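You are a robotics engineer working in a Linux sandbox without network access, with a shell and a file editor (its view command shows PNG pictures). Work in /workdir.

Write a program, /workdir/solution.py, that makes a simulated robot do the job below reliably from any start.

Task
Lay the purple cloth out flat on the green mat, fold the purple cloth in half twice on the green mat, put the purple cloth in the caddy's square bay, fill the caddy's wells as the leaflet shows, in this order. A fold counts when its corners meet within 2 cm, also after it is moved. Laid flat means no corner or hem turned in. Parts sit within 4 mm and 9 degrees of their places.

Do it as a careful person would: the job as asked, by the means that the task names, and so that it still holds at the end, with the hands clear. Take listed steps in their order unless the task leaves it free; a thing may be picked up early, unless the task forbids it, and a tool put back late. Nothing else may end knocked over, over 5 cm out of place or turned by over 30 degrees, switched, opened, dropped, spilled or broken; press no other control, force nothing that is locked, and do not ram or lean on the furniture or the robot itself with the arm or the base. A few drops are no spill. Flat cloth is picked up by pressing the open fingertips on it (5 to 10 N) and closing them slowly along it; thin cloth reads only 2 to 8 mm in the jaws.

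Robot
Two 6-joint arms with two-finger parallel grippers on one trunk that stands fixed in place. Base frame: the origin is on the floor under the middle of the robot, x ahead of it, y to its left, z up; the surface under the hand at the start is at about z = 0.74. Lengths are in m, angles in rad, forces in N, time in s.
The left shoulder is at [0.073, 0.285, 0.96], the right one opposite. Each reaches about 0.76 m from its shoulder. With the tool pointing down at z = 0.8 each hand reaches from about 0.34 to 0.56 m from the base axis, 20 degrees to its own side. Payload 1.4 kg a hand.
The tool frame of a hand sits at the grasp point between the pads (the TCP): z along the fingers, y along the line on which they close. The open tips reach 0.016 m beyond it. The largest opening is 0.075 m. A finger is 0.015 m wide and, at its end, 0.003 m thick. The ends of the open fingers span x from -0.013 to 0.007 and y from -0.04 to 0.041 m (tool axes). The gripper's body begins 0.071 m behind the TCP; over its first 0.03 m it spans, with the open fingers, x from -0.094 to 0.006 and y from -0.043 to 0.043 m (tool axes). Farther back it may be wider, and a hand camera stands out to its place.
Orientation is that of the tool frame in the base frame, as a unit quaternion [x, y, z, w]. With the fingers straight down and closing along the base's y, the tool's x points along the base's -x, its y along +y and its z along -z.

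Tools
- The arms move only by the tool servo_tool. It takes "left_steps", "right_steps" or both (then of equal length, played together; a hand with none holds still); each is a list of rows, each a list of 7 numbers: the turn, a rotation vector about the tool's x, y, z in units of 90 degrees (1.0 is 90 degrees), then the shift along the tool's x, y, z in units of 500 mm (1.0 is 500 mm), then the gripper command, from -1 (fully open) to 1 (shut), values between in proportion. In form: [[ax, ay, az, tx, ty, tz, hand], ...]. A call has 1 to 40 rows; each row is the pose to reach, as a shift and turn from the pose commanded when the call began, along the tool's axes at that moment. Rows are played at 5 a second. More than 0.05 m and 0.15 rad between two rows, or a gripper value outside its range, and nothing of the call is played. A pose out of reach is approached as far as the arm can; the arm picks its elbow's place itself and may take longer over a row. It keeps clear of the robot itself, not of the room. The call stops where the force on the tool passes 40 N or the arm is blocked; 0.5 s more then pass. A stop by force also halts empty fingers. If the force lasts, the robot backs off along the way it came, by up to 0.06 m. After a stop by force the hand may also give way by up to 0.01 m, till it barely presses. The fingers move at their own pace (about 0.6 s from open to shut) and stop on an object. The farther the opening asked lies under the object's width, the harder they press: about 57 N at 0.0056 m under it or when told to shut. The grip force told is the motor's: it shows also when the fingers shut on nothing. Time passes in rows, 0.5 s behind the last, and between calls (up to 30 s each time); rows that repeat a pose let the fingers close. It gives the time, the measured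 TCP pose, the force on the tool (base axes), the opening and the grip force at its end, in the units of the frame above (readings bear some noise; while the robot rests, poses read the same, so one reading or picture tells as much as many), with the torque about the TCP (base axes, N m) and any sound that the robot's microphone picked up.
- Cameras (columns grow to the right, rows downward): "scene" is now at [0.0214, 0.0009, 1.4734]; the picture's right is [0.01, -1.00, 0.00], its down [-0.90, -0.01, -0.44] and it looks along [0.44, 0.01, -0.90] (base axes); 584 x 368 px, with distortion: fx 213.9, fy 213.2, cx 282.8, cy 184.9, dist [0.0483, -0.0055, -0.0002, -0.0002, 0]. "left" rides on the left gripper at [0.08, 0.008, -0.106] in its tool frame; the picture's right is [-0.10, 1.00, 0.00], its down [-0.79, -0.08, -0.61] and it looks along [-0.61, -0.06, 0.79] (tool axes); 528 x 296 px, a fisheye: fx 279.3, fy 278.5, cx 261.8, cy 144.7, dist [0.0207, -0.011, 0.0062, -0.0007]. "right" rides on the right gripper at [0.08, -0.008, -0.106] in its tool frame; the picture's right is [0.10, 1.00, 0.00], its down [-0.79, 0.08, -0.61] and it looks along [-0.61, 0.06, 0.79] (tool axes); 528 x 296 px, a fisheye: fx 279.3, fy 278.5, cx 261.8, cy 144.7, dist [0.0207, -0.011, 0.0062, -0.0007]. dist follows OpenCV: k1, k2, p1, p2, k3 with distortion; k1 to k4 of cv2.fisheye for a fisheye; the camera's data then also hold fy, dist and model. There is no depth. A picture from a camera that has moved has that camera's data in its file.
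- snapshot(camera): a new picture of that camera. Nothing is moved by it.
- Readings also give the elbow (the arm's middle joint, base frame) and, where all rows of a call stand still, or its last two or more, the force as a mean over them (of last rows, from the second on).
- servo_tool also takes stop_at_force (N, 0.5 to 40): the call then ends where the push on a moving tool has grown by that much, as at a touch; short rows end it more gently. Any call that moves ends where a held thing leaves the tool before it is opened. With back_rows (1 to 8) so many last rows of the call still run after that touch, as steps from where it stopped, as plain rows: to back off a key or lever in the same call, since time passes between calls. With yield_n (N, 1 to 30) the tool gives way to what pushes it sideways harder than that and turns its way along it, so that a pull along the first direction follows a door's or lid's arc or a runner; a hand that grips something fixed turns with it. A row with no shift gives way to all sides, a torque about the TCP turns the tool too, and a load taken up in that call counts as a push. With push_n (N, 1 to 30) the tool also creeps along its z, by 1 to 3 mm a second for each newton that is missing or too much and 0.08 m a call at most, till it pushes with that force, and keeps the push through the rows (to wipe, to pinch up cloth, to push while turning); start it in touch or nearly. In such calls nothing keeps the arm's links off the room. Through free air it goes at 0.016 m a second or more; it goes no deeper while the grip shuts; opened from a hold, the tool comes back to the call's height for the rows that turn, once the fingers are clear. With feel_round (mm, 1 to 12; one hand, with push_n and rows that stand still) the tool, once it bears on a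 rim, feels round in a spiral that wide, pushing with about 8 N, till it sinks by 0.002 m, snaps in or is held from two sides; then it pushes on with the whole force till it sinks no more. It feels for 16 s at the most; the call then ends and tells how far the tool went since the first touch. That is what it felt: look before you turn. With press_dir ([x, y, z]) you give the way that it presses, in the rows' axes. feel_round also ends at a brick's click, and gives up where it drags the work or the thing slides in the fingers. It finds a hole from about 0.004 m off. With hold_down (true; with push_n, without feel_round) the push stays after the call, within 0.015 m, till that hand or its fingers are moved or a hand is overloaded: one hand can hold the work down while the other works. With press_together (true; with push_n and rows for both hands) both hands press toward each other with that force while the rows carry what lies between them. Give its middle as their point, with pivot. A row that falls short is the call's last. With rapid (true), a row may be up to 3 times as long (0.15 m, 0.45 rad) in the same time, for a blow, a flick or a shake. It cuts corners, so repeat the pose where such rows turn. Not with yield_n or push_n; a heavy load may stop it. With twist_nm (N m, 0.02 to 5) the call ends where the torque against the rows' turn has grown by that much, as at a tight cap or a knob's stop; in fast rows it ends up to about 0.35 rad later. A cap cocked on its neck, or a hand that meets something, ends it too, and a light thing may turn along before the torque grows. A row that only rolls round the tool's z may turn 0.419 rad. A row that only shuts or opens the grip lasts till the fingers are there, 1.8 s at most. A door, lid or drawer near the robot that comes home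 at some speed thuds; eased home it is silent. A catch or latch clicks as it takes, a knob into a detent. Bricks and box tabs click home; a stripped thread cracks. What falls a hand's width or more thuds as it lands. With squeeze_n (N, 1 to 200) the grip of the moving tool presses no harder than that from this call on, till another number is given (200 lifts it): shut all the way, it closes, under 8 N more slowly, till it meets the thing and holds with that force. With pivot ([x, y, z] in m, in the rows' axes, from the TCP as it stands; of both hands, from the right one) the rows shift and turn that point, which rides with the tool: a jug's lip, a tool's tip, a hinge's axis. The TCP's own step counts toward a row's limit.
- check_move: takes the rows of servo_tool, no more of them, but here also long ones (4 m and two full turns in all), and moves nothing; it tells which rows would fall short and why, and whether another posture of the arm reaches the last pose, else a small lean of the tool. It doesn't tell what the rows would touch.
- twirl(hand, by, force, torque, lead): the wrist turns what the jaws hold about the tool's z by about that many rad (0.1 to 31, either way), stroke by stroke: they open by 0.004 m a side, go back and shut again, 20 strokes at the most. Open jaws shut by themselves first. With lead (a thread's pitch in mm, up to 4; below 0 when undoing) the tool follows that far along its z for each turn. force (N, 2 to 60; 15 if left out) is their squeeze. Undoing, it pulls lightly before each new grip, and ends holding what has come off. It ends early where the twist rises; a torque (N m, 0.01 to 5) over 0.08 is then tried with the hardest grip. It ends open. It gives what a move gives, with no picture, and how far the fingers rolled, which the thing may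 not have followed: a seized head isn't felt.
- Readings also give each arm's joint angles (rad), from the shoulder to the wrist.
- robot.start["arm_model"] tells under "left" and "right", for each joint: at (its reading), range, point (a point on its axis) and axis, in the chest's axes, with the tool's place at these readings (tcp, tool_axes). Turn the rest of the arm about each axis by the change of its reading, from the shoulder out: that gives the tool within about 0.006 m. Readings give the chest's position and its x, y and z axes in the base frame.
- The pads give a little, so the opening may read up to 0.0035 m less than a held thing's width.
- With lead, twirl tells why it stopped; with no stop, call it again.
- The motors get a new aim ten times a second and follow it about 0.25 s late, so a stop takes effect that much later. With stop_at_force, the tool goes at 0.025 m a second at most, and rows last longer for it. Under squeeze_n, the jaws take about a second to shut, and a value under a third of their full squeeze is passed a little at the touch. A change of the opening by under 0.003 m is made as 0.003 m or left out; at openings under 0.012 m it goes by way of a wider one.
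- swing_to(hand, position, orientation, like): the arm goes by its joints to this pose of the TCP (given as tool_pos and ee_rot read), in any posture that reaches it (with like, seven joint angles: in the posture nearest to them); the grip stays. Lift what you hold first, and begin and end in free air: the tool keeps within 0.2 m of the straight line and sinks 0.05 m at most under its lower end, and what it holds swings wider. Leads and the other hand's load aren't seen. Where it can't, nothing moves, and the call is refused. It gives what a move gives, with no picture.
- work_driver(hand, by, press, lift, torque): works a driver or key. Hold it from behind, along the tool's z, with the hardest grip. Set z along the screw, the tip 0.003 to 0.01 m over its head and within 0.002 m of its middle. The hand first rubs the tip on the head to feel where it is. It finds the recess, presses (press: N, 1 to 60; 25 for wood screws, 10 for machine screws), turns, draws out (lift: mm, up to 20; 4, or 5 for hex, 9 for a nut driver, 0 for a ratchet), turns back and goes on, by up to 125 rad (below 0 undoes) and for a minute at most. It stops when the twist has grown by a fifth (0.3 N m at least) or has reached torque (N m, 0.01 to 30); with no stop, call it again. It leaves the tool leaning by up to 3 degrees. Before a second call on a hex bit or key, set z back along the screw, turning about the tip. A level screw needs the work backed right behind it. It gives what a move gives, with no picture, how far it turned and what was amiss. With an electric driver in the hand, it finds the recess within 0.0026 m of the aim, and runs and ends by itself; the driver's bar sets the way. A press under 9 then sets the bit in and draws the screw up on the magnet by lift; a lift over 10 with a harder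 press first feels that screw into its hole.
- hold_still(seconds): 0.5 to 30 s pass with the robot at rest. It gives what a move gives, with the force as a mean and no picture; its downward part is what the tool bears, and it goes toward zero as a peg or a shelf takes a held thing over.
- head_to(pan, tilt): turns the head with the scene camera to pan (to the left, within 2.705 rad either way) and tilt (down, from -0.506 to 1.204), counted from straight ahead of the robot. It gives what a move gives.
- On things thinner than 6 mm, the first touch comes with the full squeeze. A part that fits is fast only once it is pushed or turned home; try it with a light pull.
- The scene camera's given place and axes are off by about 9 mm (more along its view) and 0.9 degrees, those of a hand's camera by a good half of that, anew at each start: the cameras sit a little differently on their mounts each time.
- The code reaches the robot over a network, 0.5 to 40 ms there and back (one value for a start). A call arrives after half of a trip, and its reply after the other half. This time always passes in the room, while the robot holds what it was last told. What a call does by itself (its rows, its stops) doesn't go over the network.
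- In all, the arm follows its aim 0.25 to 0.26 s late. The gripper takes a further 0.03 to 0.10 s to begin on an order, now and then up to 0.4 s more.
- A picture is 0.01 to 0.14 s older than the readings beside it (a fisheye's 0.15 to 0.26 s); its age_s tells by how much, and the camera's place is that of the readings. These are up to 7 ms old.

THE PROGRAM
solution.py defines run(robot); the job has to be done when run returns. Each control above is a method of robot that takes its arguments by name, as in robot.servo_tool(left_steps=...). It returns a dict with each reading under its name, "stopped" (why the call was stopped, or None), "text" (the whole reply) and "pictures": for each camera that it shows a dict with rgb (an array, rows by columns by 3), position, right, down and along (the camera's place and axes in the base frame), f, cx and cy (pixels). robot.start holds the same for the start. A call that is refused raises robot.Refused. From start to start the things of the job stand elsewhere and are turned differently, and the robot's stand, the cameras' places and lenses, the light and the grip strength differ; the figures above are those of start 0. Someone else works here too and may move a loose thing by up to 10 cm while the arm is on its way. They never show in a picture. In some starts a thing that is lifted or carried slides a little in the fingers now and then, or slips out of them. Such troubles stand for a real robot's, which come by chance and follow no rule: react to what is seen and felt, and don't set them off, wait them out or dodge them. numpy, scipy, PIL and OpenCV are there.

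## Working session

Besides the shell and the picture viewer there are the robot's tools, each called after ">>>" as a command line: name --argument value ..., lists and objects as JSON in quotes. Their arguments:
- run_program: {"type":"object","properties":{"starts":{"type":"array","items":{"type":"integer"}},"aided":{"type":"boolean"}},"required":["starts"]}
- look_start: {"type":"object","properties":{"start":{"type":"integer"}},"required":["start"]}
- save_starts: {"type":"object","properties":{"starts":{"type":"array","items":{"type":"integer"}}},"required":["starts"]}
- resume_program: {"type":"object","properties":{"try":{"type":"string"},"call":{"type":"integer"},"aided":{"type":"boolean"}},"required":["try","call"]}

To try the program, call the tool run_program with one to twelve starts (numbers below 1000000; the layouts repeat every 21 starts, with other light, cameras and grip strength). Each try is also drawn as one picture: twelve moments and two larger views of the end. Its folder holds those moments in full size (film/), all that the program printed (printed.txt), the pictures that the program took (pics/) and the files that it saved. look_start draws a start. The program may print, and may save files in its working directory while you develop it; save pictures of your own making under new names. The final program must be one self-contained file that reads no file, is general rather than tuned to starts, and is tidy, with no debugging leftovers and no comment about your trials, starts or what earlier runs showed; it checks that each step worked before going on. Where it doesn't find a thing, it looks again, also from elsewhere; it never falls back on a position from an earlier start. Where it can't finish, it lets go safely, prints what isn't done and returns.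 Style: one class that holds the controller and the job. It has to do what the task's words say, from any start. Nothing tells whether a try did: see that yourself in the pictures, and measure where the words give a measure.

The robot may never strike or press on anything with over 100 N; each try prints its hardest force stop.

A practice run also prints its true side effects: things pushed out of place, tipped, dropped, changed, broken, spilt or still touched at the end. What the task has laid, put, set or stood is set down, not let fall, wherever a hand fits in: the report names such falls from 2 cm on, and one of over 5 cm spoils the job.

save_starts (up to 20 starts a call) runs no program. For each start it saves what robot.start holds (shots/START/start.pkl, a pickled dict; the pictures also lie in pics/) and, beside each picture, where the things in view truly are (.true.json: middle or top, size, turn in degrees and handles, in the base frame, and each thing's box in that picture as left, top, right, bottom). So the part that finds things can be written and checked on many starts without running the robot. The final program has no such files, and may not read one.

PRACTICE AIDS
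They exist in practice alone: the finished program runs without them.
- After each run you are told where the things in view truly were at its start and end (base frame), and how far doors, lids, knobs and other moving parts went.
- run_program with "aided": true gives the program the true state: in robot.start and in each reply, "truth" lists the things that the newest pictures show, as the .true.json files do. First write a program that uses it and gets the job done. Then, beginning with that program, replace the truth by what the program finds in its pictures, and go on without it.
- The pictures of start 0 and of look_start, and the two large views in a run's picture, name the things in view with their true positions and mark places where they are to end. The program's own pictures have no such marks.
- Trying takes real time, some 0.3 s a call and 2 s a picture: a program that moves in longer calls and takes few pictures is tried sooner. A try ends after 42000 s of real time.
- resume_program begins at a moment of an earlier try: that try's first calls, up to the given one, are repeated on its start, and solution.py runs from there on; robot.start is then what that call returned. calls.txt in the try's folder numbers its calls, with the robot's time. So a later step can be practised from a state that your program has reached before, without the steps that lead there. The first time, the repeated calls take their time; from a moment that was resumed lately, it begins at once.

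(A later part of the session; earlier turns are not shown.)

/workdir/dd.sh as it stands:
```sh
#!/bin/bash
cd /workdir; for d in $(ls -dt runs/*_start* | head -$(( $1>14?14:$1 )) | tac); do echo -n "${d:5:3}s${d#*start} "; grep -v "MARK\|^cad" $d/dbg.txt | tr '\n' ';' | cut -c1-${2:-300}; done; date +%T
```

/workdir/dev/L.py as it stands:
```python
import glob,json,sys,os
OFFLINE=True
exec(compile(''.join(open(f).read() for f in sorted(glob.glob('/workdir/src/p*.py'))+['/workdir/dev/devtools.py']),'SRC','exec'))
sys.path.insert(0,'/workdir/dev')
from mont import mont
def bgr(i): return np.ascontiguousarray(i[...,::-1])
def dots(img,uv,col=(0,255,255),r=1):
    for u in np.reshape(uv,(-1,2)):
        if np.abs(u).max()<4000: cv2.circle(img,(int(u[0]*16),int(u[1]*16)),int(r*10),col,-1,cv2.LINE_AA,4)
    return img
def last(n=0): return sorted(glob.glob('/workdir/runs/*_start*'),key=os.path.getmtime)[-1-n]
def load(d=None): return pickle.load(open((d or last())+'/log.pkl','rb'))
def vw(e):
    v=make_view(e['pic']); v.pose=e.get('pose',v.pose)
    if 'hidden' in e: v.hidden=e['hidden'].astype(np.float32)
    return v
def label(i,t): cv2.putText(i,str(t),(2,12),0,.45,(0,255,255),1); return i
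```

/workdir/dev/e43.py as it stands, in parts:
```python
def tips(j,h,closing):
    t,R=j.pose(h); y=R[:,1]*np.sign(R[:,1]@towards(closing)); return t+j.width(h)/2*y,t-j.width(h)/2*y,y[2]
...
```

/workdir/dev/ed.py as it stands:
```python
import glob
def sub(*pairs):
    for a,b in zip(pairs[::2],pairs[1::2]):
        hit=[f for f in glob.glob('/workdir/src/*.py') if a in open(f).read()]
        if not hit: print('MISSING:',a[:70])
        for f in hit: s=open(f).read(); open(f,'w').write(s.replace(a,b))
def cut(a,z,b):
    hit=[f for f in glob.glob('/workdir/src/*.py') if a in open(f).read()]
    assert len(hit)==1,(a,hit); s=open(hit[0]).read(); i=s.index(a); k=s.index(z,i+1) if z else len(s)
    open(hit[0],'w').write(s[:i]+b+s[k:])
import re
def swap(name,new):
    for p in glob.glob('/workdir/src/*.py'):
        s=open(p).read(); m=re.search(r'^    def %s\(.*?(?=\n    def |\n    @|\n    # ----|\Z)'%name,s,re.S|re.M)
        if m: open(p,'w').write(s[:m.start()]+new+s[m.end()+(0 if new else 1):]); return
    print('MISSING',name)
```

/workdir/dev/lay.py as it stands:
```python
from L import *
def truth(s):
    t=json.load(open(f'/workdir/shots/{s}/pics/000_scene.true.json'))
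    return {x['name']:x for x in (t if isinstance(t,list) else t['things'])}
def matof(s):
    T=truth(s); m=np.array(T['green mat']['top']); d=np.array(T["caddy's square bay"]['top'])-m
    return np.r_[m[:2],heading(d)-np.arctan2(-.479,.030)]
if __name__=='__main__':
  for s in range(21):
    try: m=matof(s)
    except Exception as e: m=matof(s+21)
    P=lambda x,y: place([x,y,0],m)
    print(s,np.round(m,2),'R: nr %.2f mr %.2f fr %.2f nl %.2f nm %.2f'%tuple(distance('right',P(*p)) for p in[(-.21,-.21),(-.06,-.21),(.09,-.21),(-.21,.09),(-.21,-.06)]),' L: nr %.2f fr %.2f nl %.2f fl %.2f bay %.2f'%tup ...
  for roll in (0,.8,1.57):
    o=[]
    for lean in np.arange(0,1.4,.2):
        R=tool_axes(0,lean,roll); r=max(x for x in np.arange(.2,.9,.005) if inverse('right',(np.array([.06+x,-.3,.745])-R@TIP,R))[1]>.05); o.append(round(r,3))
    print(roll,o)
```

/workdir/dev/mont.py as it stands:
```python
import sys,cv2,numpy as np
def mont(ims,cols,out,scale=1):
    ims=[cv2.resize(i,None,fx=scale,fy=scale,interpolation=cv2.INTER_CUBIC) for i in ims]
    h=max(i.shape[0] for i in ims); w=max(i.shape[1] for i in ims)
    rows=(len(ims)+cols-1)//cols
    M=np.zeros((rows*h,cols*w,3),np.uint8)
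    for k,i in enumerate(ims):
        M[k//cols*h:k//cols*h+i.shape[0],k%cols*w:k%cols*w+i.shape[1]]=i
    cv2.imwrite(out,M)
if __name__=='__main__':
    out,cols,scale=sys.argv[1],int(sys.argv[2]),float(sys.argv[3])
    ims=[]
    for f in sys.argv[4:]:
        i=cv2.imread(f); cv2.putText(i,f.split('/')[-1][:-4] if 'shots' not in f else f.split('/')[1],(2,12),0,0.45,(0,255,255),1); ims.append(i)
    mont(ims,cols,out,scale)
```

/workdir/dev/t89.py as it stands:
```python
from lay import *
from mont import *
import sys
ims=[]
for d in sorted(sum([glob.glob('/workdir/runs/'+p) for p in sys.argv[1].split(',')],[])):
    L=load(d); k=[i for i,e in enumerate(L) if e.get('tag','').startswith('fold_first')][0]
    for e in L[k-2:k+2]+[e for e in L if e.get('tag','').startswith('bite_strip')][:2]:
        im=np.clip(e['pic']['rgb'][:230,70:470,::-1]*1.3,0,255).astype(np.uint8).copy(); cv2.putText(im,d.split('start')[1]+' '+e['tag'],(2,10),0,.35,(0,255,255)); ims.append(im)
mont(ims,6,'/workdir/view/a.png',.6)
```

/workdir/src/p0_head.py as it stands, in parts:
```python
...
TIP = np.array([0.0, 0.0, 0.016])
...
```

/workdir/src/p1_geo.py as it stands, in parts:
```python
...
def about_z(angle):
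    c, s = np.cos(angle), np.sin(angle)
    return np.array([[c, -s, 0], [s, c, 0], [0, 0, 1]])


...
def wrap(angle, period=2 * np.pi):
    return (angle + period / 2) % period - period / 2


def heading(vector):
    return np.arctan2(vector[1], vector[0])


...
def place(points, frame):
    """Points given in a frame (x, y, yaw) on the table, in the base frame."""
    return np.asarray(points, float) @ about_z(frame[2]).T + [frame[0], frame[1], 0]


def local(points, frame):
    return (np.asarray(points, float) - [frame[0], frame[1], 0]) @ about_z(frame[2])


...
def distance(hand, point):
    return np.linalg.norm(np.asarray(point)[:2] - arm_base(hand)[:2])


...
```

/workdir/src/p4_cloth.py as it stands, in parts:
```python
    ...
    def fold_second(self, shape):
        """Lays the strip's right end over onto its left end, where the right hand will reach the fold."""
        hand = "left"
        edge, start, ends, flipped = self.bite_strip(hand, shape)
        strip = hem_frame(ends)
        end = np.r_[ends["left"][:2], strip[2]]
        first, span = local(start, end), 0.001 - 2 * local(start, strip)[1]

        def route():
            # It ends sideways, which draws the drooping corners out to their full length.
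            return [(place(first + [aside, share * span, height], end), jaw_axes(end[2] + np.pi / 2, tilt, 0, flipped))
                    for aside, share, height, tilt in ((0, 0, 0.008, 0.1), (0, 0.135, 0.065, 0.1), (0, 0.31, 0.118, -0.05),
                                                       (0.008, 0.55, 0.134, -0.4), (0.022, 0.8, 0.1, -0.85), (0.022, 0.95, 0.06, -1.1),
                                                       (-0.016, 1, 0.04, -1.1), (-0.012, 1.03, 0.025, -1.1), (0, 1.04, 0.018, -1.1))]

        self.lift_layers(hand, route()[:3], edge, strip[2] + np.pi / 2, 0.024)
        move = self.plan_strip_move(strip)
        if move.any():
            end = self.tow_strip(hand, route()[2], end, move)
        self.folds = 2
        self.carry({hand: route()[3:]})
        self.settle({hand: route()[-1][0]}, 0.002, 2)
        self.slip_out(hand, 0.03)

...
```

>>> run_program --starts '[215,226,208,212,214,225,227,219,220,210,223,221]' --aided true

```text
start 215: the program ran to its end; ended at 329 s after 213 calls; force stops 0; side effects: none; picture: runs/199_start215/film.png
truly, at the start (base frame, m): purple cloth middle [0.496, 0.03, 0.749], its own corners [[0.598, -0.005, 0.762], [0.313, 0.033, 0.766], [0.369, 0.036, 0.748], [0.652, 0.101, 0.743]], 43% lying open; green mat top [0.483, 0.324, 0.741], turned -77.0 degrees; caddy's square bay top [0.616, -0.136, 0.745], turned -77.0 degrees; wax tin middle [0.434, -0.325, 0.76], turned 78.0 degrees; chrome paste tin middle [0.519, -0.397, 0.76], turned 119.0 degrees; alloy polish bottle middle [0.332, -0.085, 0.782], turned -128.0 degrees; touch-up paint bottle middle [0.457, -0.171, 0.77], turned 120.0 degrees; visor spray bottle middle [0.402, -0.161, 0.785], turned -155.0 degrees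; saddle soap bottle middle [0.453, -0.089, 0.78], turned -150.0 degrees; spoke brush middle [0.43, -0.229, 0.777], turned -91.0 degrees
truly, at the end (base frame, m):

start 226: the program ran to its end; ended at 297 s after 191 calls; force stops 0; side effects: none; picture: runs/199_start226/film.png
truly, at the start (base frame, m): purple cloth middle [0.491, -0.181, 0.749], its own corners [[0.589, -0.226, 0.762], [0.309, -0.16, 0.766], [0.366, -0.162, 0.748], [0.654, -0.126, 0.743]], 43% lying open; green mat top [0.507, 0.113, 0.741], turned -83.0 degrees; caddy's square bay top [0.595, -0.358, 0.745], turned -83.0 degrees; wax tin middle [0.443, -0.524, 0.76], turned 32.0 degrees; chrome paste tin middle [0.367, -0.46, 0.76], turned -83.0 degrees; alloy polish bottle middle [0.317, -0.226, 0.782], turned -176.0 degrees; touch-up paint bottle middle [0.448, -0.423, 0.77], turned -144.0 degrees; visor spray bottle middle [0.449, -0.604, 0.785], turned -143.0 degrees; saddle soap bottle middle [0.365, -0.396, 0.78], turned 143.0 degrees; spoke brush middle [0.441, -0.335, 0.777], turned 30.0 degrees; caddy middle [0.602, -0.419, 0.755], turned -83.0 degrees
truly, at the end (base frame, m):

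start 208: the program ran to its end; ended at 326 s after 204 calls; force stops 0; side effects: none; picture: runs/199_start208/film.png
truly, at the start (base frame, m): purple cloth middle [0.477, 0.059, 0.749], its own corners [[0.584, 0.065, 0.762], [0.306, -0.009, 0.766], [0.357, 0.016, 0.748], [0.594, 0.184, 0.743]], 43% lying open; green mat top [0.352, 0.326, 0.741], turned -55.0 degrees; caddy's square bay top [0.651, -0.049, 0.745], turned -55.0 degrees; wax tin middle [0.549, -0.165, 0.76], turned -64.0 degrees; chrome paste tin middle [0.569, -0.356, 0.76], turned 127.0 degrees; alloy polish bottle middle [0.506, -0.255, 0.782], turned -2.0 degrees; touch-up paint bottle middle [0.423, -0.13, 0.77], turned 67.0 degrees; visor spray bottle middle [0.578, -0.227, 0.785], turned 84.0 degrees; saddle soap bottle middle [0.474, -0.201, 0.78], turned 53.0 degrees; spoke brush middle [0.474, -0.079, 0.777], turned 132.0 degrees
truly, at the end (base frame, m):

start 212: the program ran to its end; ended at 290 s after 192 calls; force stops 0; side effects: none; picture: runs/199_start212/film.png
truly, at the start (base frame, m): purple cloth middle [0.501, 0.01, 0.749], its own corners [[0.594, -0.045, 0.762], [0.322, 0.05, 0.766], [0.378, 0.042, 0.748], [0.668, 0.048, 0.743]], 43% lying open; green mat top [0.548, 0.301, 0.741], turned -89.0 degrees; caddy's square bay top [0.585, -0.177, 0.745], turned -89.0 degrees; wax tin middle [0.412, -0.128, 0.76], turned -57.0 degrees; chrome paste tin middle [0.372, -0.392, 0.76], turned -126.0 degrees; alloy polish bottle middle [0.427, -0.319, 0.782], turned -61.0 degrees; touch-up paint bottle middle [0.361, -0.295, 0.77], turned 110.0 degrees; visor spray bottle middle [0.364, -0.221, 0.785], turned -42.0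 degrees; saddle soap bottle middle [0.31, -0.083, 0.78], turned 64.0 degrees; spoke brush middle [0.422, -0.212, 0.777], turned 42.0 degrees; caddy middle [0.586, -0.238, 0.755], turned -89.0 degrees
truly, at the end (base frame, m):

start 214: the program ran to its end; ended at 291 s after 186 calls; force stops 0; side effects: none; picture: runs/199_start214/film.png
truly, at the start (base frame, m): purple cloth middle [0.485, 0.067, 0.749], its own corners [[0.561, -0.01, 0.762], [0.322, 0.151, 0.766], [0.375, 0.129, 0.748], [0.656, 0.061, 0.743]], 43% lying open; green mat top [0.604, 0.336, 0.741], turned -104.0 degrees; caddy's square bay top [0.519, -0.136, 0.745], turned -104.0 degrees; wax tin middle [0.35, -0.135, 0.76], turned 37.0 degrees; chrome paste tin middle [0.296, -0.302, 0.76], turned -45.0 degrees; alloy polish bottle middle [0.336, -0.237, 0.782], turned -118.0 degrees; touch-up paint bottle middle [0.283, -0.121, 0.77], turned 80.0 degrees; visor spray bottle middle [0.225, -0.309, 0.785], turned 80.0 degrees; saddle soap bottle middle [0.289, -0.025, 0.78], turned -131.0 degrees; spoke brush middle [0.202, -0.25, 0.777], turned 137.0 degrees; caddy middle [0.504, -0.195, 0.755], turned -104.0 degrees
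truly, at the end (base frame, m):

start 225: the program ran to its end; ended at 303 s after 194 calls; force stops 0; side effects: none; picture: runs/199_start225/film.png
truly, at the start (base frame, m): purple cloth middle [0.52, 0.054, 0.749], its own corners [[0.604, -0.013, 0.762], [0.348, 0.118, 0.766], [0.402, 0.103, 0.748], [0.69, 0.069, 0.743]], 43% lying open; green mat top [0.606, 0.336, 0.741], turned -97.0 degrees; caddy's square bay top [0.577, -0.143, 0.745], turned -97.0 degrees; wax tin middle [0.334, -0.17, 0.76], turned -175.0 degrees; chrome paste tin middle [0.393, -0.343, 0.76], turned -31.0 degrees; alloy polish bottle middle [0.401, -0.262, 0.782], turned 119.0 degrees; touch-up paint bottle middle [0.326, -0.303, 0.77], turned -99.0 degrees; visor spray bottle middle [0.313, -0.243, 0.785], turned 140.0 degrees; saddle soap bottle middle [0.358, -0.074, 0.78], turned 42.0 degrees; spoke brush middle [0.417, -0.145, 0.777], turned -44.0 degrees; caddy middle [0.57, -0.203, 0.755], turned -97.0 degrees
truly, at the end (base frame, m):

start 227: the program ran to its end; ended at 297 s after 192 calls; force stops 0; side effects: none; picture: runs/199_start227/film.png
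truly, at the start (base frame, m): purple cloth middle [0.489, 0.094, 0.749], its own corners [[0.573, 0.027, 0.762], [0.317, 0.157, 0.766], [0.371, 0.142, 0.748], [0.659, 0.109, 0.743]], 43% lying open; green mat top [0.574, 0.376, 0.741], turned -97.0 degrees; caddy's square bay top [0.547, -0.103, 0.745], turned -97.0 degrees; wax tin middle [0.394, -0.046, 0.76], turned 115.0 degrees; chrome paste tin middle [0.305, -0.215, 0.76], turned 105.0 degrees; alloy polish bottle middle [0.362, -0.145, 0.782], turned 16.0 degrees; touch-up paint bottle middle [0.297, -0.124, 0.77], turned 53.0 degrees; visor spray bottle middle [0.376, -0.301, 0.785], turned -156.0 degrees; saddle soap bottle middle [0.306, -0.041, 0.78], turned -69.0 degrees; spoke brush middle [0.387, -0.24, 0.777], turned -69.0 degrees; caddy middle [0.54, -0.163, 0.755], turned -97.0 degrees
truly, at the end (base frame, m):

start 219: the program ran to its end; ended at 325 s after 200 calls; force stops 0; side effects: none; picture: runs/199_start219/film.png
truly, at the start (base frame, m): purple cloth middle [0.444, 0.077, 0.749], its own corners [[0.552, 0.077, 0.762], [0.27, 0.02, 0.766], [0.322, 0.042, 0.748], [0.568, 0.195, 0.743]], 43% lying open; green mat top [0.335, 0.351, 0.741], turned -58.0 degrees; caddy's square bay top [0.612, -0.041, 0.745], turned -58.0 degrees; wax tin middle [0.456, -0.142, 0.76], turned 160.0 degrees; chrome paste tin middle [0.543, -0.28, 0.76], turned -63.0 degrees; alloy polish bottle middle [0.486, -0.214, 0.782], turned 154.0 degrees; touch-up paint bottle middle [0.546, -0.206, 0.77], turned -146.0 degrees; visor spray bottle middle [0.487, -0.337, 0.785], turned -43.0 degrees; saddle soap bottle middle [0.374, -0.101, 0.78], turned -163.0 degrees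; spoke brush middle [0.415, -0.217, 0.777], turned 168.0 degrees
truly, at the end (base frame, m):

start 220: the program ran to its end; ended at 310 s after 187 calls; force stops 0; side effects: none; picture: runs/199_start220/film.png
truly, at the start (base frame, m): purple cloth middle [0.482, 0.069, 0.749], its own corners [[0.571, 0.008, 0.762], [0.306, 0.12, 0.766], [0.362, 0.109, 0.748], [0.652, 0.096, 0.743]], 43% lying open; green mat top [0.547, 0.356, 0.741], turned -93.0 degrees; caddy's square bay top [0.554, -0.123, 0.745], turned -93.0 degrees; wax tin middle [0.314, -0.125, 0.76], turned -27.0 degrees; chrome paste tin middle [0.35, -0.248, 0.76], turned -39.0 degrees; alloy polish bottle middle [0.312, -0.05, 0.782], turned 32.0 degrees; touch-up paint bottle middle [0.354, -0.327, 0.77], turned 153.0 degrees; visor spray bottle middle [0.404, -0.327, 0.785], turned -62.0 degrees; saddle soap bottle middle [0.417, -0.05, 0.78], turned 150.0 degrees; spoke brush middle [0.395, -0.153, 0.777], turned 117.0 degrees; caddy middle [0.552, -0.184, 0.755], turned -93.0 degrees
truly, at the end (base frame, m):

start 210: the program ran to its end; ended at 283 s after 181 calls; force stops 0; side effects: none; picture: runs/199_start210/film.png
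truly, at the start (base frame, m): purple cloth middle [0.394, -0.103, 0.749], its own corners [[0.497, -0.137, 0.762], [0.211, -0.103, 0.766], [0.267, -0.099, 0.748], [0.549, -0.03, 0.743]], 43% lying open; green mat top [0.376, 0.191, 0.741], turned -77.0 degrees; caddy's square bay top [0.517, -0.268, 0.745], turned -77.0 degrees; wax tin middle [0.315, -0.39, 0.76], turned 96.0 degrees; chrome paste tin middle [0.383, -0.455, 0.76], turned -109.0 degrees; alloy polish bottle middle [0.378, -0.337, 0.782], turned -143.0 degrees; touch-up paint bottle middle [0.245, -0.412, 0.77], turned -130.0 degrees; visor spray bottle middle [0.303, -0.475, 0.785], turned 6.0 degrees; saddle soap bottle middle [0.279, -0.33, 0.78], turned 141.0 degrees; spoke brush middle [0.24, -0.201, 0.777], turned -31.0 degrees
truly, at the end (base frame, m):

start 223: the program ran to its end; ended at 258 s after 179 calls; force stops 0; side effects: none; picture: runs/199_start223/film.png
truly, at the start (base frame, m): purple cloth middle [0.466, -0.228, 0.749], its own corners [[0.565, -0.271, 0.762], [0.284, -0.21, 0.766], [0.341, -0.211, 0.748], [0.628, -0.17, 0.744]], 42% lying open; green mat top [0.499, 0.062, 0.741], turned -82.0 degrees; caddy's square bay top [0.593, -0.408, 0.745], turned -82.0 degrees; wax tin middle [0.367, -0.499, 0.76], turned 136.0 degrees; chrome paste tin middle [0.439, -0.627, 0.76], turned 69.0 degrees; alloy polish bottle middle [0.345, -0.366, 0.782], turned -81.0 degrees; touch-up paint bottle middle [0.451, -0.516, 0.77], turned -21.0 degrees; visor spray bottle middle [0.41, -0.563, 0.785], turned -87.0 degrees; saddle soap bottle middle [0.43, -0.404, 0.78], turned 171.0 degrees; spoke brush middle [0.334, -0.569, 0.777], turned 102.0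 degrees; caddy middle [0.601, -0.469, 0.755], turned -82.0 degrees
truly, at the end (base frame, m):

start 221: the program ran to its end; ended at 273 s after 179 calls; force stops 0; side effects: none; picture: runs/199_start221/film.png
truly, at the start (base frame, m): purple cloth middle [0.531, -0.209, 0.749], its own corners [[0.628, -0.255, 0.762], [0.349, -0.187, 0.766], [0.405, -0.189, 0.748], [0.693, -0.155, 0.743]], 43% lying open; green mat top [0.549, 0.085, 0.741], turned -83.0 degrees; caddy's square bay top [0.633, -0.387, 0.745], turned -83.0 degrees; wax tin middle [0.412, -0.489, 0.76], turned 68.0 degrees; chrome paste tin middle [0.462, -0.358, 0.76], turned -9.0 degrees; alloy polish bottle middle [0.499, -0.573, 0.782], turned 27.0 degrees; touch-up paint bottle middle [0.444, -0.639, 0.77], turned 32.0 degrees; visor spray bottle middle [0.435, -0.583, 0.785], turned -165.0 degrees; saddle soap bottle middle [0.396, -0.343, 0.78], turned -105.0 degrees; spoke brush middle [0.495, -0.501, 0.777], turned 171.0 degrees
truly, at the end (base frame, m):
```

```bash
cd /workdir && ./dd.sh 12 520
```

```text
199s223 n3.4;s2.8;@80 open 1.0 s294;w3.4/8.9;hang 22:53(y164:-134 z11:4) 29:53 53:54 53:54;@114 A8/19 B5/17;w6.2;@146 ODD(181 208)0.77 A62/17 B5/13 D-27/-106 M152;no free hem of the cloth is to be seen;no free hem of the cloth is to be seen;no free hem of the cloth is to be seen;no free hem of the cloth is to be seen;no free hem of the cloth is to be seen;no free hem of the cloth is to be seen;no free hem of the cloth is to be seen;EXC Trouble('the cloth could not be laid flat') ['experiment:2198', 'pack_cloth:1708', 'lay_
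199s210 n3.2;s2.7;@76 open 0.97 s276;w3.4/2.9;hang 24:23(y162:-135 z18:9) 37:37 63:74 63:74;@112 A3/14 B1/11;w7.4;tow82(-10 -69)2deg;@148 A41/12 B1/5 D3/-9 M43;w8.6;b 1/0 0/0 0/-2;t 0/-4 2/-5 10/-6;r-0.3;@176 A42/7 B3/0 D11/-15 M43;C(-75 81) 0.789;
199s214 n6.1;s2.9;@78 open 0.99 s293;w2.9/2.9;hang 4:26(y152:-147 z16:19) 29:56 61:85 63:85;@116 A-1/18 B3/12;w4.7;tow153(-22 -151)-0deg;@155 A52/35 B5/8 D3/11 M63;w6.8;b 1/0 0/0 -1/-1;t -25/-6 -4/-6 1/-5;r-0.6;@181 A27/29 B2/2 D5/7 M40;C(-75 69) 0.785;
199s212 n3.3;!55  r:meet the other ar;s2.6;@79 open 1.0 s292;w2.2/2.6;hang 12:33(y137:-161 z16:34) 39:70 58:97 58:96;@119 A1/15 B0/9;w5.6;tow148(-11 -138)-3deg;@157 A52/29 B0/8 D8/13 M60;w7.4;b 0/0 0/0 0/-1;t -19/-3 -1/-8 -10/-9;r-0.3;@187 A32/26 B-1/0 D-2/4 M42;C(-75 63) 0.785;
199s221 n2.4;s2.6;@75 open 1.0 s294;w8.2/7.7;hang 22:43(y159:-140 z9:13) 26:48 58:66 58:66;@109 A2/15 B4/13;w6.2;tow40(-4 -40)1deg;@147 A38/30 B5/14 D8/22 M48;w8.6;b 0/0 0/1 0/-5;t -15/-10 -1/-2 7/-4;r-0.5;@174 A22/20 B3/14 D15/14 M30;C(-81 75) 0.785;
199s227 n6.5;s2.7;@79 open 0.99 s291;w2.7/3.1;hang 25:53(y144:-154 z13:27) 29:72 52:84 57:86;@118 A12/17 B2/11;w7.1;tow148(-20 -136)-1deg;@156 A38/26 B4/10 D18/10 M46;w7.1;b 0/-1 0/-1 1/0;t -27/1 -2/4 -8/3;r-0.7;@187 A11/27 B2/13 D12/15 M29;C(-87 58) 0.781;
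199s226 n8.3;s3.0;@77 open 0.99 s285;w7.8/3.0;hang 12:54(y140:-154 z6:29) 24:60 69:100 69:100;@117 A-3/15 B3/8;w8.5;tow41(-1 -32)-1deg;@159 A19/26 B6/-1 D6/0 M32;w8.0;b -1/-2 0/0 -3/-3;t -7/-10 -4/-10 -12/-19;r-0.3;@186 A10/12 B1/-11 D-11/-18 M37;C(-41 90) 0.798;
199s225 n7.0;s2.7;@78 open 1.0 s295;w3.8/2.7;hang 7:29(y141:-159 z13:21) 20:35 51:58 51:61;@117 A4/9 B0/5;w7.0;tow155(-14 -143)6deg;@156 A37/21 B0/7 D9/0 M43;w8.1;b -6/5 1/2 -1/6;t -12/-18 0/-13 -5/-21;r-0.6;@189 A19/7 B1/-4 D3/-15 M27;C(-84 72) 0.779;
199s220 WRONG alloy (-26 10) U;n3.4;s2.8;@76 open 1.0 s297;w2.4/2.6;hang 11:46(y157:-141 z12:15) 23:60 49:59 49:59;@113 A9/18 B5/10;w4.4;tow170(-25 -173)9deg;@152 A24/20 B3/10 D11/12 M31;w6.8;b -4/1 1/1 -11/-5;t -11/-9 2/-4 -9/-5;r-0.5;@182 A9/13 B7/7 D-8/3 M20;C(-57 80) 0.779;
199s219 !14  l:meet the robot's ;n7.6;s2.7;@77 open 0.96 s282;w8.7;@95 open 0.91 s262 NOTFLAT;w7.2/2.7;hang -2:31(y139:-158 z14:31) 25:77 55:100 58:100;@130 A9/13 B9/11;w4.6;tow163(-12 -150)-2deg;@169 A52/13 B11/2 D11/3 M54;w8.4;b 1/2 0/-1 -7/-7;t -4/7 -1/0 2/2;r-0.6;@195 A49/22 B10/1 D6/-1 M54;C(-85 66) 0.79;
199s208 n3.4;s2.5;@76 open 0.99 s281;w4.7;@96 open 0.92 s273 NOTFLAT;w3.1/2.5;hang 18:46(y139:-156 z14:42) 27:90 61:103 61:103;@134 A19/11 B5/12;w6.2;tow168(-28 -162)1deg;@174 A26/22 B4/14 D16/18 M34;w8.7;b 1/0 0/-1 0/-2;t -1/-12 5/-3 -10/-10;r-0.5;@199 A24/11 B9/10 D3/7 M26;C(-66 79) 0.781;
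199s215 n8.4;!55  r:meet the other ar;s2.4;@79 open 0.99 s284 NOTFLAT;w2.4/3.4;@107 open 1.0 s282;w2.4/4.1;hang 21:14(y134:-162 z16:38) 30:84 64:94 64:94;@144 A1/15 B0/13;w4.3;tow143(-23 -132)-1deg;@181 A29/27 B0/15 D7/20 M40;w7.9;b 0/1 0/0 1/-5;t -8/-5 2/3 1/-3;r-0.4;@208 A21/22 B1/18 D7/13 M30;C(-70 65) 0.785;
05:30:34
```

```bash
cd /workdir/dev && python3 - <<'P'
from ed import *
cut('''(0.008, 0.55, 0.134, -0.4), (0.022''','\n\n        self.lift_layers','''(0, 0.55, 0.134, -0.4), (-0.008, 0.8, 0.1, -0.85), (-0.026, 0.97, 0.055, -1.1),
                                                       (-0.014, 1.03, 0.026, -1.1), (0, 1.04, 0.018, -1.1))]''')
P
cat > t92.py <<'P'
from lay import *
import sys,re
R=[]
for d in sorted(sum([glob.glob('/workdir/runs/'+p) for p in sys.argv[1].split(',')],[])):
    L=load(d); K=[i for i,e in enumerate(L) if e.get('tag','').startswith('fold_first')]; s=int(d.split('start')[1])%21
    if not K: continue
    k=K[0]
    try: tm=matof(s)
    except Exception: tm=matof(s+21)
    cc=lambda e: place(local([x for x in e['truth'] if x['name']=='purple cloth'][0]['own_corners'],tm),e['mat'])
    row=[int(d[-3:]),s]; tips=[]
    for e,h,lo,up,e0 in((L[k+1],'right',3,0,L[k-1]),(L[k],'left',2,1,L[k-2])):
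        T=cc(e); f=heading(T[1]-T[0])-np.pi/2; tip=e['tool'][0]+e['tool'][1]@TIP; T0=cc(e0); f0=heading(T0[1]-T0[0])-np.pi/2; A0=about_z(-f0)@e0['tool'][1]; A=about_z(-f)@e['tool'][1]; tips.append(tip)
        row+=[1e3*((tip-T[lo])@about_z(f))[0],100*A0[1,2],100*wrap(heading(A0[:,1]),np.pi),100*A[1,2],100*wrap(heading(A[:,1]),np.pi),1e3*tip[2]-741]
        if h=='right': row+=[1e3*((T[up]-tip)@about_z(f))[1],1e3*(T[up]-tip)[2]]
    R.append(row+[1e3*np.linalg.norm(T[0]-T[1])])
X=np.array(R); X=X[np.argsort(X[:,2])]; print('start lay | look lean0 sw0 lean sw z hy hz| left...| AB',np.round(np.corrcoef(X.T)[2],1))
for x in X: print(*np.round(x).astype(int))
P
python3 t92.py '18[12]_*,199_*'
```

```text
Traceback (most recent call last):
  File "/workdir/dev/t92.py", line 13, in <module>
    T=cc(e); f=heading(T[1]-T[0])-np.pi/2; tip=e['tool'][0]+e['tool'][1]@TIP; T0=cc(e0); f0=heading(T0[1]-T0[0])-np.pi/2; A0=about_z(-f0)@e0['tool'][1]; A=about_z(-f)@e['tool'][1]; tips.append(tip)
                                                                                 ~~^^^^
  File "/workdir/dev/t92.py", line 10, in <lambda>
    cc=lambda e: place(local([x for x in e['truth'] if x['name']=='purple cloth'][0]['own_corners'],tm),e['mat'])
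                                                                                                        ~^^^^^^^
KeyError: 'mat'
```

```bash
cd /workdir/dev && sed -i "s/L=load(d);/L=[e for e in load(d) if 'tag' in e];/" t92.py t91.py t90.py t89.py && python3 t92.py '18[12]_*,199_*'
```

```text
start lay | look lean0 sw0 lean sw z hy hz| left...| AB [-0.  -0.1  1.   0.  -0.  -0.   0.2  0.2  0.2 -0.   0.6  0.  -0.3  0.2  0.  -0.1  0.1]
226 16 90 9 2 9 -2 107 -5 8 109 -9 1 -12 -3 117 292
208 19 90 14 -1 24 -12 113 -13 1 120 -11 -1 -12 -5 118 296
199 10 92 22 1 40 -9 128 -10 0 112 -10 1 -14 -3 117 282
219 9 92 19 0 32 -15 117 -11 1 122 -11 1 -13 -5 117 292
170 2 94 9 1 28 -8 123 -8 5 120 -10 1 -14 -4 116 284
173 5 94 10 1 17 -5 108 -13 2 118 -10 1 -13 -4 118 295
212 2 95 11 0 28 -8 114 -9 2 121 -10 0 -13 -4 117 289
166 19 96 20 0 25 -11 115 -18 3 130 -11 0 -11 -4 120 300
215 5 97 11 2 17 -4 109 -6 -2 117 -10 2 -13 -3 118 292
194 5 98 9 0 16 -5 111 -9 3 124 -10 -1 -13 -4 116 294
163 16 99 9 0 9 -3 112 -11 1 124 -10 -1 -13 -4 119 293
206 17 100 40 2 49 -15 129 0 2 118 -10 1 -13 -4 110 278
189 0 102 10 2 11 -3 113 -11 10 123 -9 1 -14 -3 120 286
162 15 104 31 0 45 -9 123 -5 5 127 -11 0 -11 -1 111 288
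214 4 104 38 3 48 -7 112 2 4 122 -10 1 -10 -2 122 281
200 11 108 10 0 9 -5 113 -10 2 123 -11 -2 -13 -5 116 298
198 9 109 16 -2 30 -15 110 -16 2 130 -11 0 -12 -4 118 300
227 17 109 39 1 49 -14 125 -2 3 123 -11 1 -13 -5 111 283
172 4 111 39 2 49 -8 113 -1 5 129 -10 1 -11 -2 119 285
210 0 119 9 0 10 -4 112 -7 1 117 -10 -1 -13 -5 119 291
221 11 124 9 -1 8 -2 109 -10 2 122 -10 -1 -12 -3 116 303
169 1 125 9 1 10 -2 115 -6 3 123 -10 -1 -12 -3 119 295
171 3 126 30 -1 41 -12 116 -9 3 128 -11 -2 -13 -4 113 287
225 15 127 30 1 44 -8 119 -8 5 134 -11 1 -11 1 109 293
176 8 128 29 2 42 -9 120 -5 2 120 -11 2 -13 -3 117 282
204 15 129 31 0 44 -8 125 -7 6 133 -10 -1 -12 0 107 295
180 12 129 9 1 10 -3 116 -7 1 124 -10 0 -13 -4 118 288
193 4 129 37 2 49 -10 128 -1 3 127 -10 1 -10 -3 121 281
205 16 130 9 0 9 -3 111 -11 2 124 -10 0 -13 -4 118 297
191 2 130 9 1 26 -8 115 -15 -1 132 -10 0 -13 -5 114 300
174 6 133 9 0 10 -5 117 -4 2 124 -10 -2 -13 -6 116 292
175 7 133 9 1 27 -9 123 -4 2 130 -11 0 -12 -5 117 286
202 13 134 10 -2 10 -3 114 -6 6 131 -11 -3 -13 -4 119 293
220 10 134 20 1 36 -11 122 -10 0 133 -10 1 -13 -5 115 294
223 13 135 10 3 9 -4 114 -3 4 126 -10 2 -12 -4 119 295
```

```bash
cd /workdir && grep -h -A14 "def stow" dev/old_p4_cloth.txt dev/p4_with_tugs.py.txt | cut -c1-170; for i in 21 25 28 29 30 31; do echo "== e$i"; cut -c1-210 dev/e$i.py | head -9; done; cd dev; python3 - <<'P'
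from lay import *
for s in range(21):
    try: m=matof(s)
    except Exception as e: m=matof(s+21)
    P=lambda x,y: place([x,y,0],m)
    print(s,np.round(m,2),'Lbay %.2f Rbay %.2f Rcorner towed %.2f untowed %.2f'%(distance('left',P(.03-.055,-.479+.055)),distance('right',P(.03-.055,-.479+.055)),distance('right',P(-.1,-.07)),distance('right',P(-.08,.09))))
P
```

```text
    def stow(self, shape):
        """Takes the folded cloth by its four corners together and draws it down into the bay."""
        hand, (stack, _, seen) = "right", cloth_box(shape, self.mat[2])
        closing, bay = stack[2] + np.pi / 4, np.r_[place(at_height(BAY_MIDDLE, 0), self.caddy)[:2], self.caddy[2] + np.pi / 4]
        way, end = towards(closing), place([-0.068, 0, 0.762], bay)
        flipped = better_flipped(hand, (seen[0], closing), (end, bay[2]))
        axes = self.steady_axes(hand, seen[0] + 0.05 * way, jaw_axes(closing, 0.5, 0, flipped))
        self.hover({hand: (seen[0] + 0.026 * way, axes)}, FULL_OPENING, 0.07)
        corner = corner_near(self.look(hand), at_height(seen[0], 0.75), -way).point
        self.gather(hand, corner, way, axes)
        tip, upright = self.pose(hand)[0], jaw_axes(closing, 0.2, 0, flipped)
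        self.lift_layers(hand, [(tip + 0.008 * UP, axes), (tip + 0.035 * way + 0.09 * UP, axes)], corner, closing, 0.055)
        self.carry({hand: [(tip + 0.1 * way + 0.22 * UP, upright), (place([0.02, -0.28, 0.975], self.mat), upright),
                           (place([0.08, 0, 0.965], bay), jaw_axes(bay[2], 0.2, 0, flipped))]})
        self.look(hand)
--
    def stow(self, shape):
        """Draws the folded cloth by its closed edge into the bay, or first to where the right hand reaches it."""
        stack, size, _ = cloth_box(shape, self.mat[2])
        edge, closing = place([-0.005, -size[1] / 2, STACK_Z], stack), stack[2] + np.pi / 2
        hand = "right" if distance("right", edge) < 0.63 else "left"
        bay = np.r_[place(at_height(BAY_MIDDLE, 0), self.caddy)[:2], self.caddy[2]]
        stations = ([(-0.06, 0.27, 0.775, 0), (-0.07, 0.215, 0.762, 0)] if hand == "left" else
                    [(0.005, 0.25, 0.775, 0.5), (0, 0.16, 0.805, 0.5), (0, 0.04, 0.805, 0.6), (0, -0.025, 0.786, 0.6), (0, -0.05, 0.77, 0.5)])
        flipped = better_flipped(hand, (edge, closing), (place(stations[-1][:3], bay), bay[2] + np.pi / 2))
        self.rise(hand)
        self.swing({hand: self.viewpoint(hand, edge, 0.28)}, {hand: FULL_OPENING})
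        stack, size, seen = cloth_box(cloth_near(self.look(hand), at_height(stack, STACK_Z), 0.15), stack[2])
        edge, closing = (seen[0] + seen[3]) / 2, heading(seen[3] - seen[0]) + np.pi / 2
        goal = {hand: self.plan_bite(hand, edge, closing, 0.034, 0.2, flipped)}
        self.hover(goal, 0.034 + OUTSIDE)
== e21
hook('pinch',after=lambda j,r,g,*a: [rep(j,h,' pinched') for h in g])
hook('take_corner',after=lambda j,r,h,p,*a: (D(' corner',mm(j,p)),rep(j,h,' took')))
hook('hem_span',after=lambda j,r,c: D(' span %.3f'%r,[mm(j,c[h]) for h in c]))
def experiment(j):
    j.park(); j.find_mat()
    for h in SIDE: j.calibrate(h); j.park(h)
    j.survey_table(); j.sheet=j.choose_sheet(); D('sheet',mm(j,at_height(j.sheet,0)))
    s=j.survey_cloth(); mark(j,'cal'); j.spread(s,j.choose_hem(s))
    s=j.survey_cloth(); tc(j,'laid'); D(j.lies_flat(s),mm(j,cloth_box(s,j.mat[2])[2]),s.area/.09); mark(j,'laid')
== e25
hook('grip',before=lambda j,o,*a,**k: [D('w%.1f'%(1e3*j.width(h))) for h in o if o[h]>0 and who() not in('spread','draw_away')])
def experiment(j):
    j.park(); j.find_mat()
    for h in SIDE: j.calibrate(h); j.park(h)
    j.survey_table(); j.sheet=j.choose_sheet()
    s=j.survey_cloth(); j.spread(j.choose_hem(s))
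    s=j.survey_cloth(); keep(j,s.view,'Xlaid'); D('flat',int(j.lies_flat(s)),j.robot.truth['purple cloth']['lies_open']); mark(j,'laid')
    if cloth_box(s,j.mat[2])[2][1][0]<NEAREST_CORNER: j.draw_away(s); s=j.survey_cloth()
    T=lambda: mine(j,j.robot.truth['purple cloth']['own_corners']); flat=[1,1,0]
== e28
def experiment(j):
    j.park(); j.find_mat()
    for h in SIDE: j.calibrate(h); j.park(h)
    j.survey_table(); j.sheet=sheet=j.choose_sheet()
    s=j.survey_cloth(); hem=j.choose_hem(s)
    facing = heading(hem["left"].point - hem["right"].point) - np.pi / 2
    for hand, inward, closing in (("left", -1.2, 0.2), ("right", 0.7, 0.5)):
        for off in ([0] if hand=='left' else [0,-.003,.003,-.006,.006,.009]):
            corner = j.inspect_corner(hand, hem[hand]); T=j.robot.truth['purple cloth']['own_corners'][hand=='left']
== e29
def experiment(j):
    back(j,nextv(),'laid')
    for tilt,depth,sl in [(0,.02,1),(.35,.02,1),(.35,.027,1),(.35,.02,0),(0,.02,0),(.6,.02,1),(0,.033,0),(0,.015,1)]*2:
        c=j.sheet[2]; X=towards(c); Y=towards(c+np.pi/2); j.scene(); T=mine(j,j.robot.truth['purple cloth']['own_corners']); C={'right':T[0],'left':T[1]}
        G={};S={};W={};F={}
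        for h,s in SIDE.items():
            F[h]=better_flipped(h,(C[h],c)); e=at_height(C[h]-s*.013*Y,MAT_Z); R=j.steady_axes(h,e+.01*X,jaw_axes(c,tilt,0,F[h])); jaw=R[:,1]*(depth+.007)/(R[:,1]@X)
            G[h]=(e-.007*X+jaw/2*[1,1,np.sign(jaw[2])]-Y*(jaw@Y)/2,R); S[h]=jaw/2*[sl,sl,-np.sign(jaw[2])]; W[h]=np.linalg.norm(jaw)
        if j.pose('left')[0][2]>.9: j.hover(G,.03)
== e30
def experiment(j):
    back(j,nextv(),'fold2'); h='right'
    for tilt,force,wend in [(.5,3,.026),(.65,3,.02),(.4,5,.03),(.5,3,.026),(.65,3,.02)]:
        c=j.sheet[2]+np.pi/4; X=towards(c); j.scene(); T=mine(j,j.robot.truth['purple cloth']['own_corners']); e=at_height(T.mean(0)+X*((T-T.mean(0))@X).min(),MAT_Z)
        D('depths',((T-e)@X*1e3).round())
        F=better_flipped(h,(e,c)); R=j.steady_axes(h,e+.05*X,jaw_axes(c,tilt,0,F)); y=R[:,1]*np.sign(R[:,1]@X); w=.075
        G=(e-.007*X+y*w/2,R)
        if j.pose(h)[0][2]>.9: j.hover({h:G},w)
        j.follow({h:[(G[0]+.05*UP,R)]},openings={h:w}); j.look(h)
== e31
import re
def experiment(j):
    j.park(); h='left'; out=[]; rng=np.random.default_rng(1)
    def chk(poses):
        p,R=forward(h,j.command[h])[:2]
        rows=[np.r_[turn_of(R.T@A)/(np.pi/2),R.T@(t-A@TIP-p)/.5,-0.2].tolist() for t,A in poses]
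        return j.robot.check_move(left_steps=rows)
    for y in (-.1,0.05,.2,.35,.5):
        j.swing({h:(np.array([.36,y,.93]),tool_axes(bearing(h,[.36,y]),.2))},{h:.045}); n=0
0 [0.38 0.19 0.24] Lbay 0.66 Rbay 0.40 Rcorner towed 0.46 untowed 0.60
1 [0.44 0.09 0.11] Lbay 0.76 Rbay 0.41 Rcorner towed 0.42 untowed 0.55
2 [0.55 0.3  0.01] Lbay 0.63 Rbay 0.50 Rcorner towed 0.66 untowed 0.80
3 [ 0.63  0.31 -0.12] Lbay 0.64 Rbay 0.53 Rcorner towed 0.72 untowed 0.87
4 [ 0.6   0.34 -0.24] Lbay 0.56 Rbay 0.48 Rcorner towed 0.73 untowed 0.89
5 [0.48 0.32 0.22] Lbay 0.63 Rbay 0.53 Rcorner towed 0.63 untowed 0.77
6 [ 0.46  0.08 -0.04] Lbay 0.74 Rbay 0.37 Rcorner towed 0.43 untowed 0.57
7 [0.44 0.38 0.23] Lbay 0.57 Rbay 0.52 Rcorner towed 0.66 untowed 0.80
8 [ 0.5   0.39 -0.05] Lbay 0.51 Rbay 0.47 Rcorner towed 0.71 untowed 0.87
9 [0.34 0.35 0.55] Lbay 0.58 Rbay 0.55 Rcorner towed 0.58 untowed 0.70
10 [ 0.55  0.36 -0.05] Lbay 0.57 Rbay 0.50 Rcorner towed 0.71 untowed 0.86
11 [0.55 0.08 0.11] Lbay 0.82 Rbay 0.51 Rcorner towed 0.50 untowed 0.61
12 [ 0.48  0.07 -0.02] Lbay 0.76 Rbay 0.39 Rcorner towed 0.44 untowed 0.57
13 [0.5  0.06 0.13] Lbay 0.81 Rbay 0.48 Rcorner towed 0.45 untowed 0.56
14 [0.56 0.34 0.02] Lbay 0.62 Rbay 0.53 Rcorner towed 0.69 untowed 0.84
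15 [ 0.61  0.34 -0.12] Lbay 0.60 Rbay 0.52 Rcorner towed 0.73 untowed 0.88
16 [0.51 0.11 0.12] Lbay 0.77 Rbay 0.47 Rcorner towed 0.49 untowed 0.61
17 [ 0.57  0.38 -0.12] Lbay 0.56 Rbay 0.51 Rcorner towed 0.74 untowed 0.89
18 [0.44 0.12 0.08] Lbay 0.72 Rbay 0.39 Rcorner towed 0.44 untowed 0.58
19 [0.35 0.33 0.61] Lbay 0.61 Rbay 0.58 Rcorner towed 0.57 untowed 0.68
20 [0.51 0.1  0.19] Lbay 0.80 Rbay 0.51 Rcorner towed 0.48 untowed 0.60
```

```bash
cd /workdir && grep -l "depths" runs/*/dbg.txt; ls runs | sed 's/_.*//' | sort -n | uniq -c | awk '{printf "%s:%s ",$2,$1}' | cut -c1-900; grep -h -A24 "def stow" dev/old_p4_cloth.txt | tail -11 | cut -c1-170;  grep -h -A16 "def gather" dev/old_p4_cloth.txt | cut -c1-170; ls -la --time-style=full-iso dev/old_p4_cloth.txt dev/e30.py dev/p4_with_tugs.py.txt | cut -c30-
```

```text
runs/041_start3/dbg.txt
runs/042_start11/dbg.txt
004:1 005:3 006:1 007:1 008:1 009:1 010:1 011:1 012:1 013:1 014:1 015:2 016:1 017:1 018:1 019:1 020:1 021:1 022:1 023:6 024:3 025:1 026:1 027:1 028:1 029:1 030:1 031:3 032:3 033:1 034:4 035:1 036:4 037:1 038:3 039:1 040:1 041:1 042:1 043:6 044:4 045:1 046:4 047:1 048:4 049:6 050:6 051:6 052:1 053:1 054:1 055:1 056:1 057:1 058:1 059:1 060:1 061:6 062:1 063:1 064:5 065:3 066:8 067:1 068:6 069:4 070:2 071:4 072:4 073:4 074:4 075:3 076:3 077:1 078:6 079:1 080:1 081:1 082:1 083:1 084:1 085:1 086:1 087:1 088:1 089:1 090:1 091:1 092:1 093:1 094:1 095:1 096:1 097:1 098:1 099:12 100:1 101:1 102:1 103:1 104:1 105:1 106:1 107:1 108:1 109:1 110:1 111:1 112:1 113:1 114:1 115:1 116:1 117:1 118:12 119:12 120:1 121:1 122:1 123:1 124:1 125:1 126:1 127:1 128:1 129:1 130:1 131:1 132:1 133:1 134:1 135:1 136:1 137:12 138:1 139:1 140:1 141:1 142:1 143:10 144:1 145:12 146:1 147:1 148:1 149:1 150:1 151:1 152:1 
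        corner = corner_near(self.look(hand), at_height(seen[0], 0.75), -way).point
        self.gather(hand, corner, way, axes)
        tip, upright = self.pose(hand)[0], jaw_axes(closing, 0.2, 0, flipped)
        self.lift_layers(hand, [(tip + 0.008 * UP, axes), (tip + 0.035 * way + 0.09 * UP, axes)], corner, closing, 0.055)
        self.carry({hand: [(tip + 0.1 * way + 0.22 * UP, upright), (place([0.02, -0.28, 0.975], self.mat), upright),
                           (place([0.08, 0, 0.965], bay), jaw_axes(bay[2], 0.2, 0, flipped))]})
        self.look(hand)
        self.carry({hand: [(place([x, 0, z], bay), jaw_axes(bay[2], tilt, 0, flipped)) for x, z, tilt in
                           ((0.08, 0.925, 0.2), (0.015, 0.885, 0.3), (-0.045, 0.825, 0.4), (-0.068, 0.762, 0.4))]}, 0.015)
        self.settle({hand: end}, 0.003, 1)
        self.grip({hand: 0.035}, 3)
    def gather(self, hand, corner, way, axes):
        """Slides one fingertip along the mat under all layers at a corner, and shuts the other on them."""
        jaw = axes[:, 1] * np.sign(axes[:, 1] @ way)
        self.touch_down({hand: (at_height(corner, MAT_Z) - 0.007 * way + FULL_OPENING / 2 * jaw, axes)}, 3.0, 0.012)
        glide = (0.059 - 0.026 * jaw @ way) * way - (FULL_OPENING - 0.026) / 2 * jaw
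        for shift, opening, rows in ((glide, 0.026, 10), (0.013 * jaw * [1, 1, 0.5], 0.0, 4)):
            point, axes, _ = forward(hand, self.command[hand])
            shares = np.linspace(0, 1, rows + 1)[1:]
            self.play({hand: [inverse(hand, (point + share * shift, axes))[0] for share in shares]},
                      {hand: opening + (1 - shares) * (self.opening[hand] - opening)}, squeeze_n=200)

    def stow(self, shape):
        """Takes the folded cloth by its four corners together and draws it down into the bay."""
        hand, (stack, _, seen) = "right", cloth_box(shape, self.mat[2])
        closing, bay = stack[2] + np.pi / 4, np.r_[place(at_height(BAY_MIDDLE, 0), self.caddy)[:2], self.caddy[2] + np.pi / 4]
        way, end = towards(closing), place([-0.068, 0, 0.762], bay)
        flipped = better_flipped(hand, (seen[0], closing), (end, bay[2]))
3 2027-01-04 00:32:12.686603353 +0000 dev/e30.py
9 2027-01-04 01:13:57.758096329 +0000 dev/old_p4_cloth.txt
1 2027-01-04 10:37:47.604699513 +0000 dev/p4_with_tugs.py.txt
```

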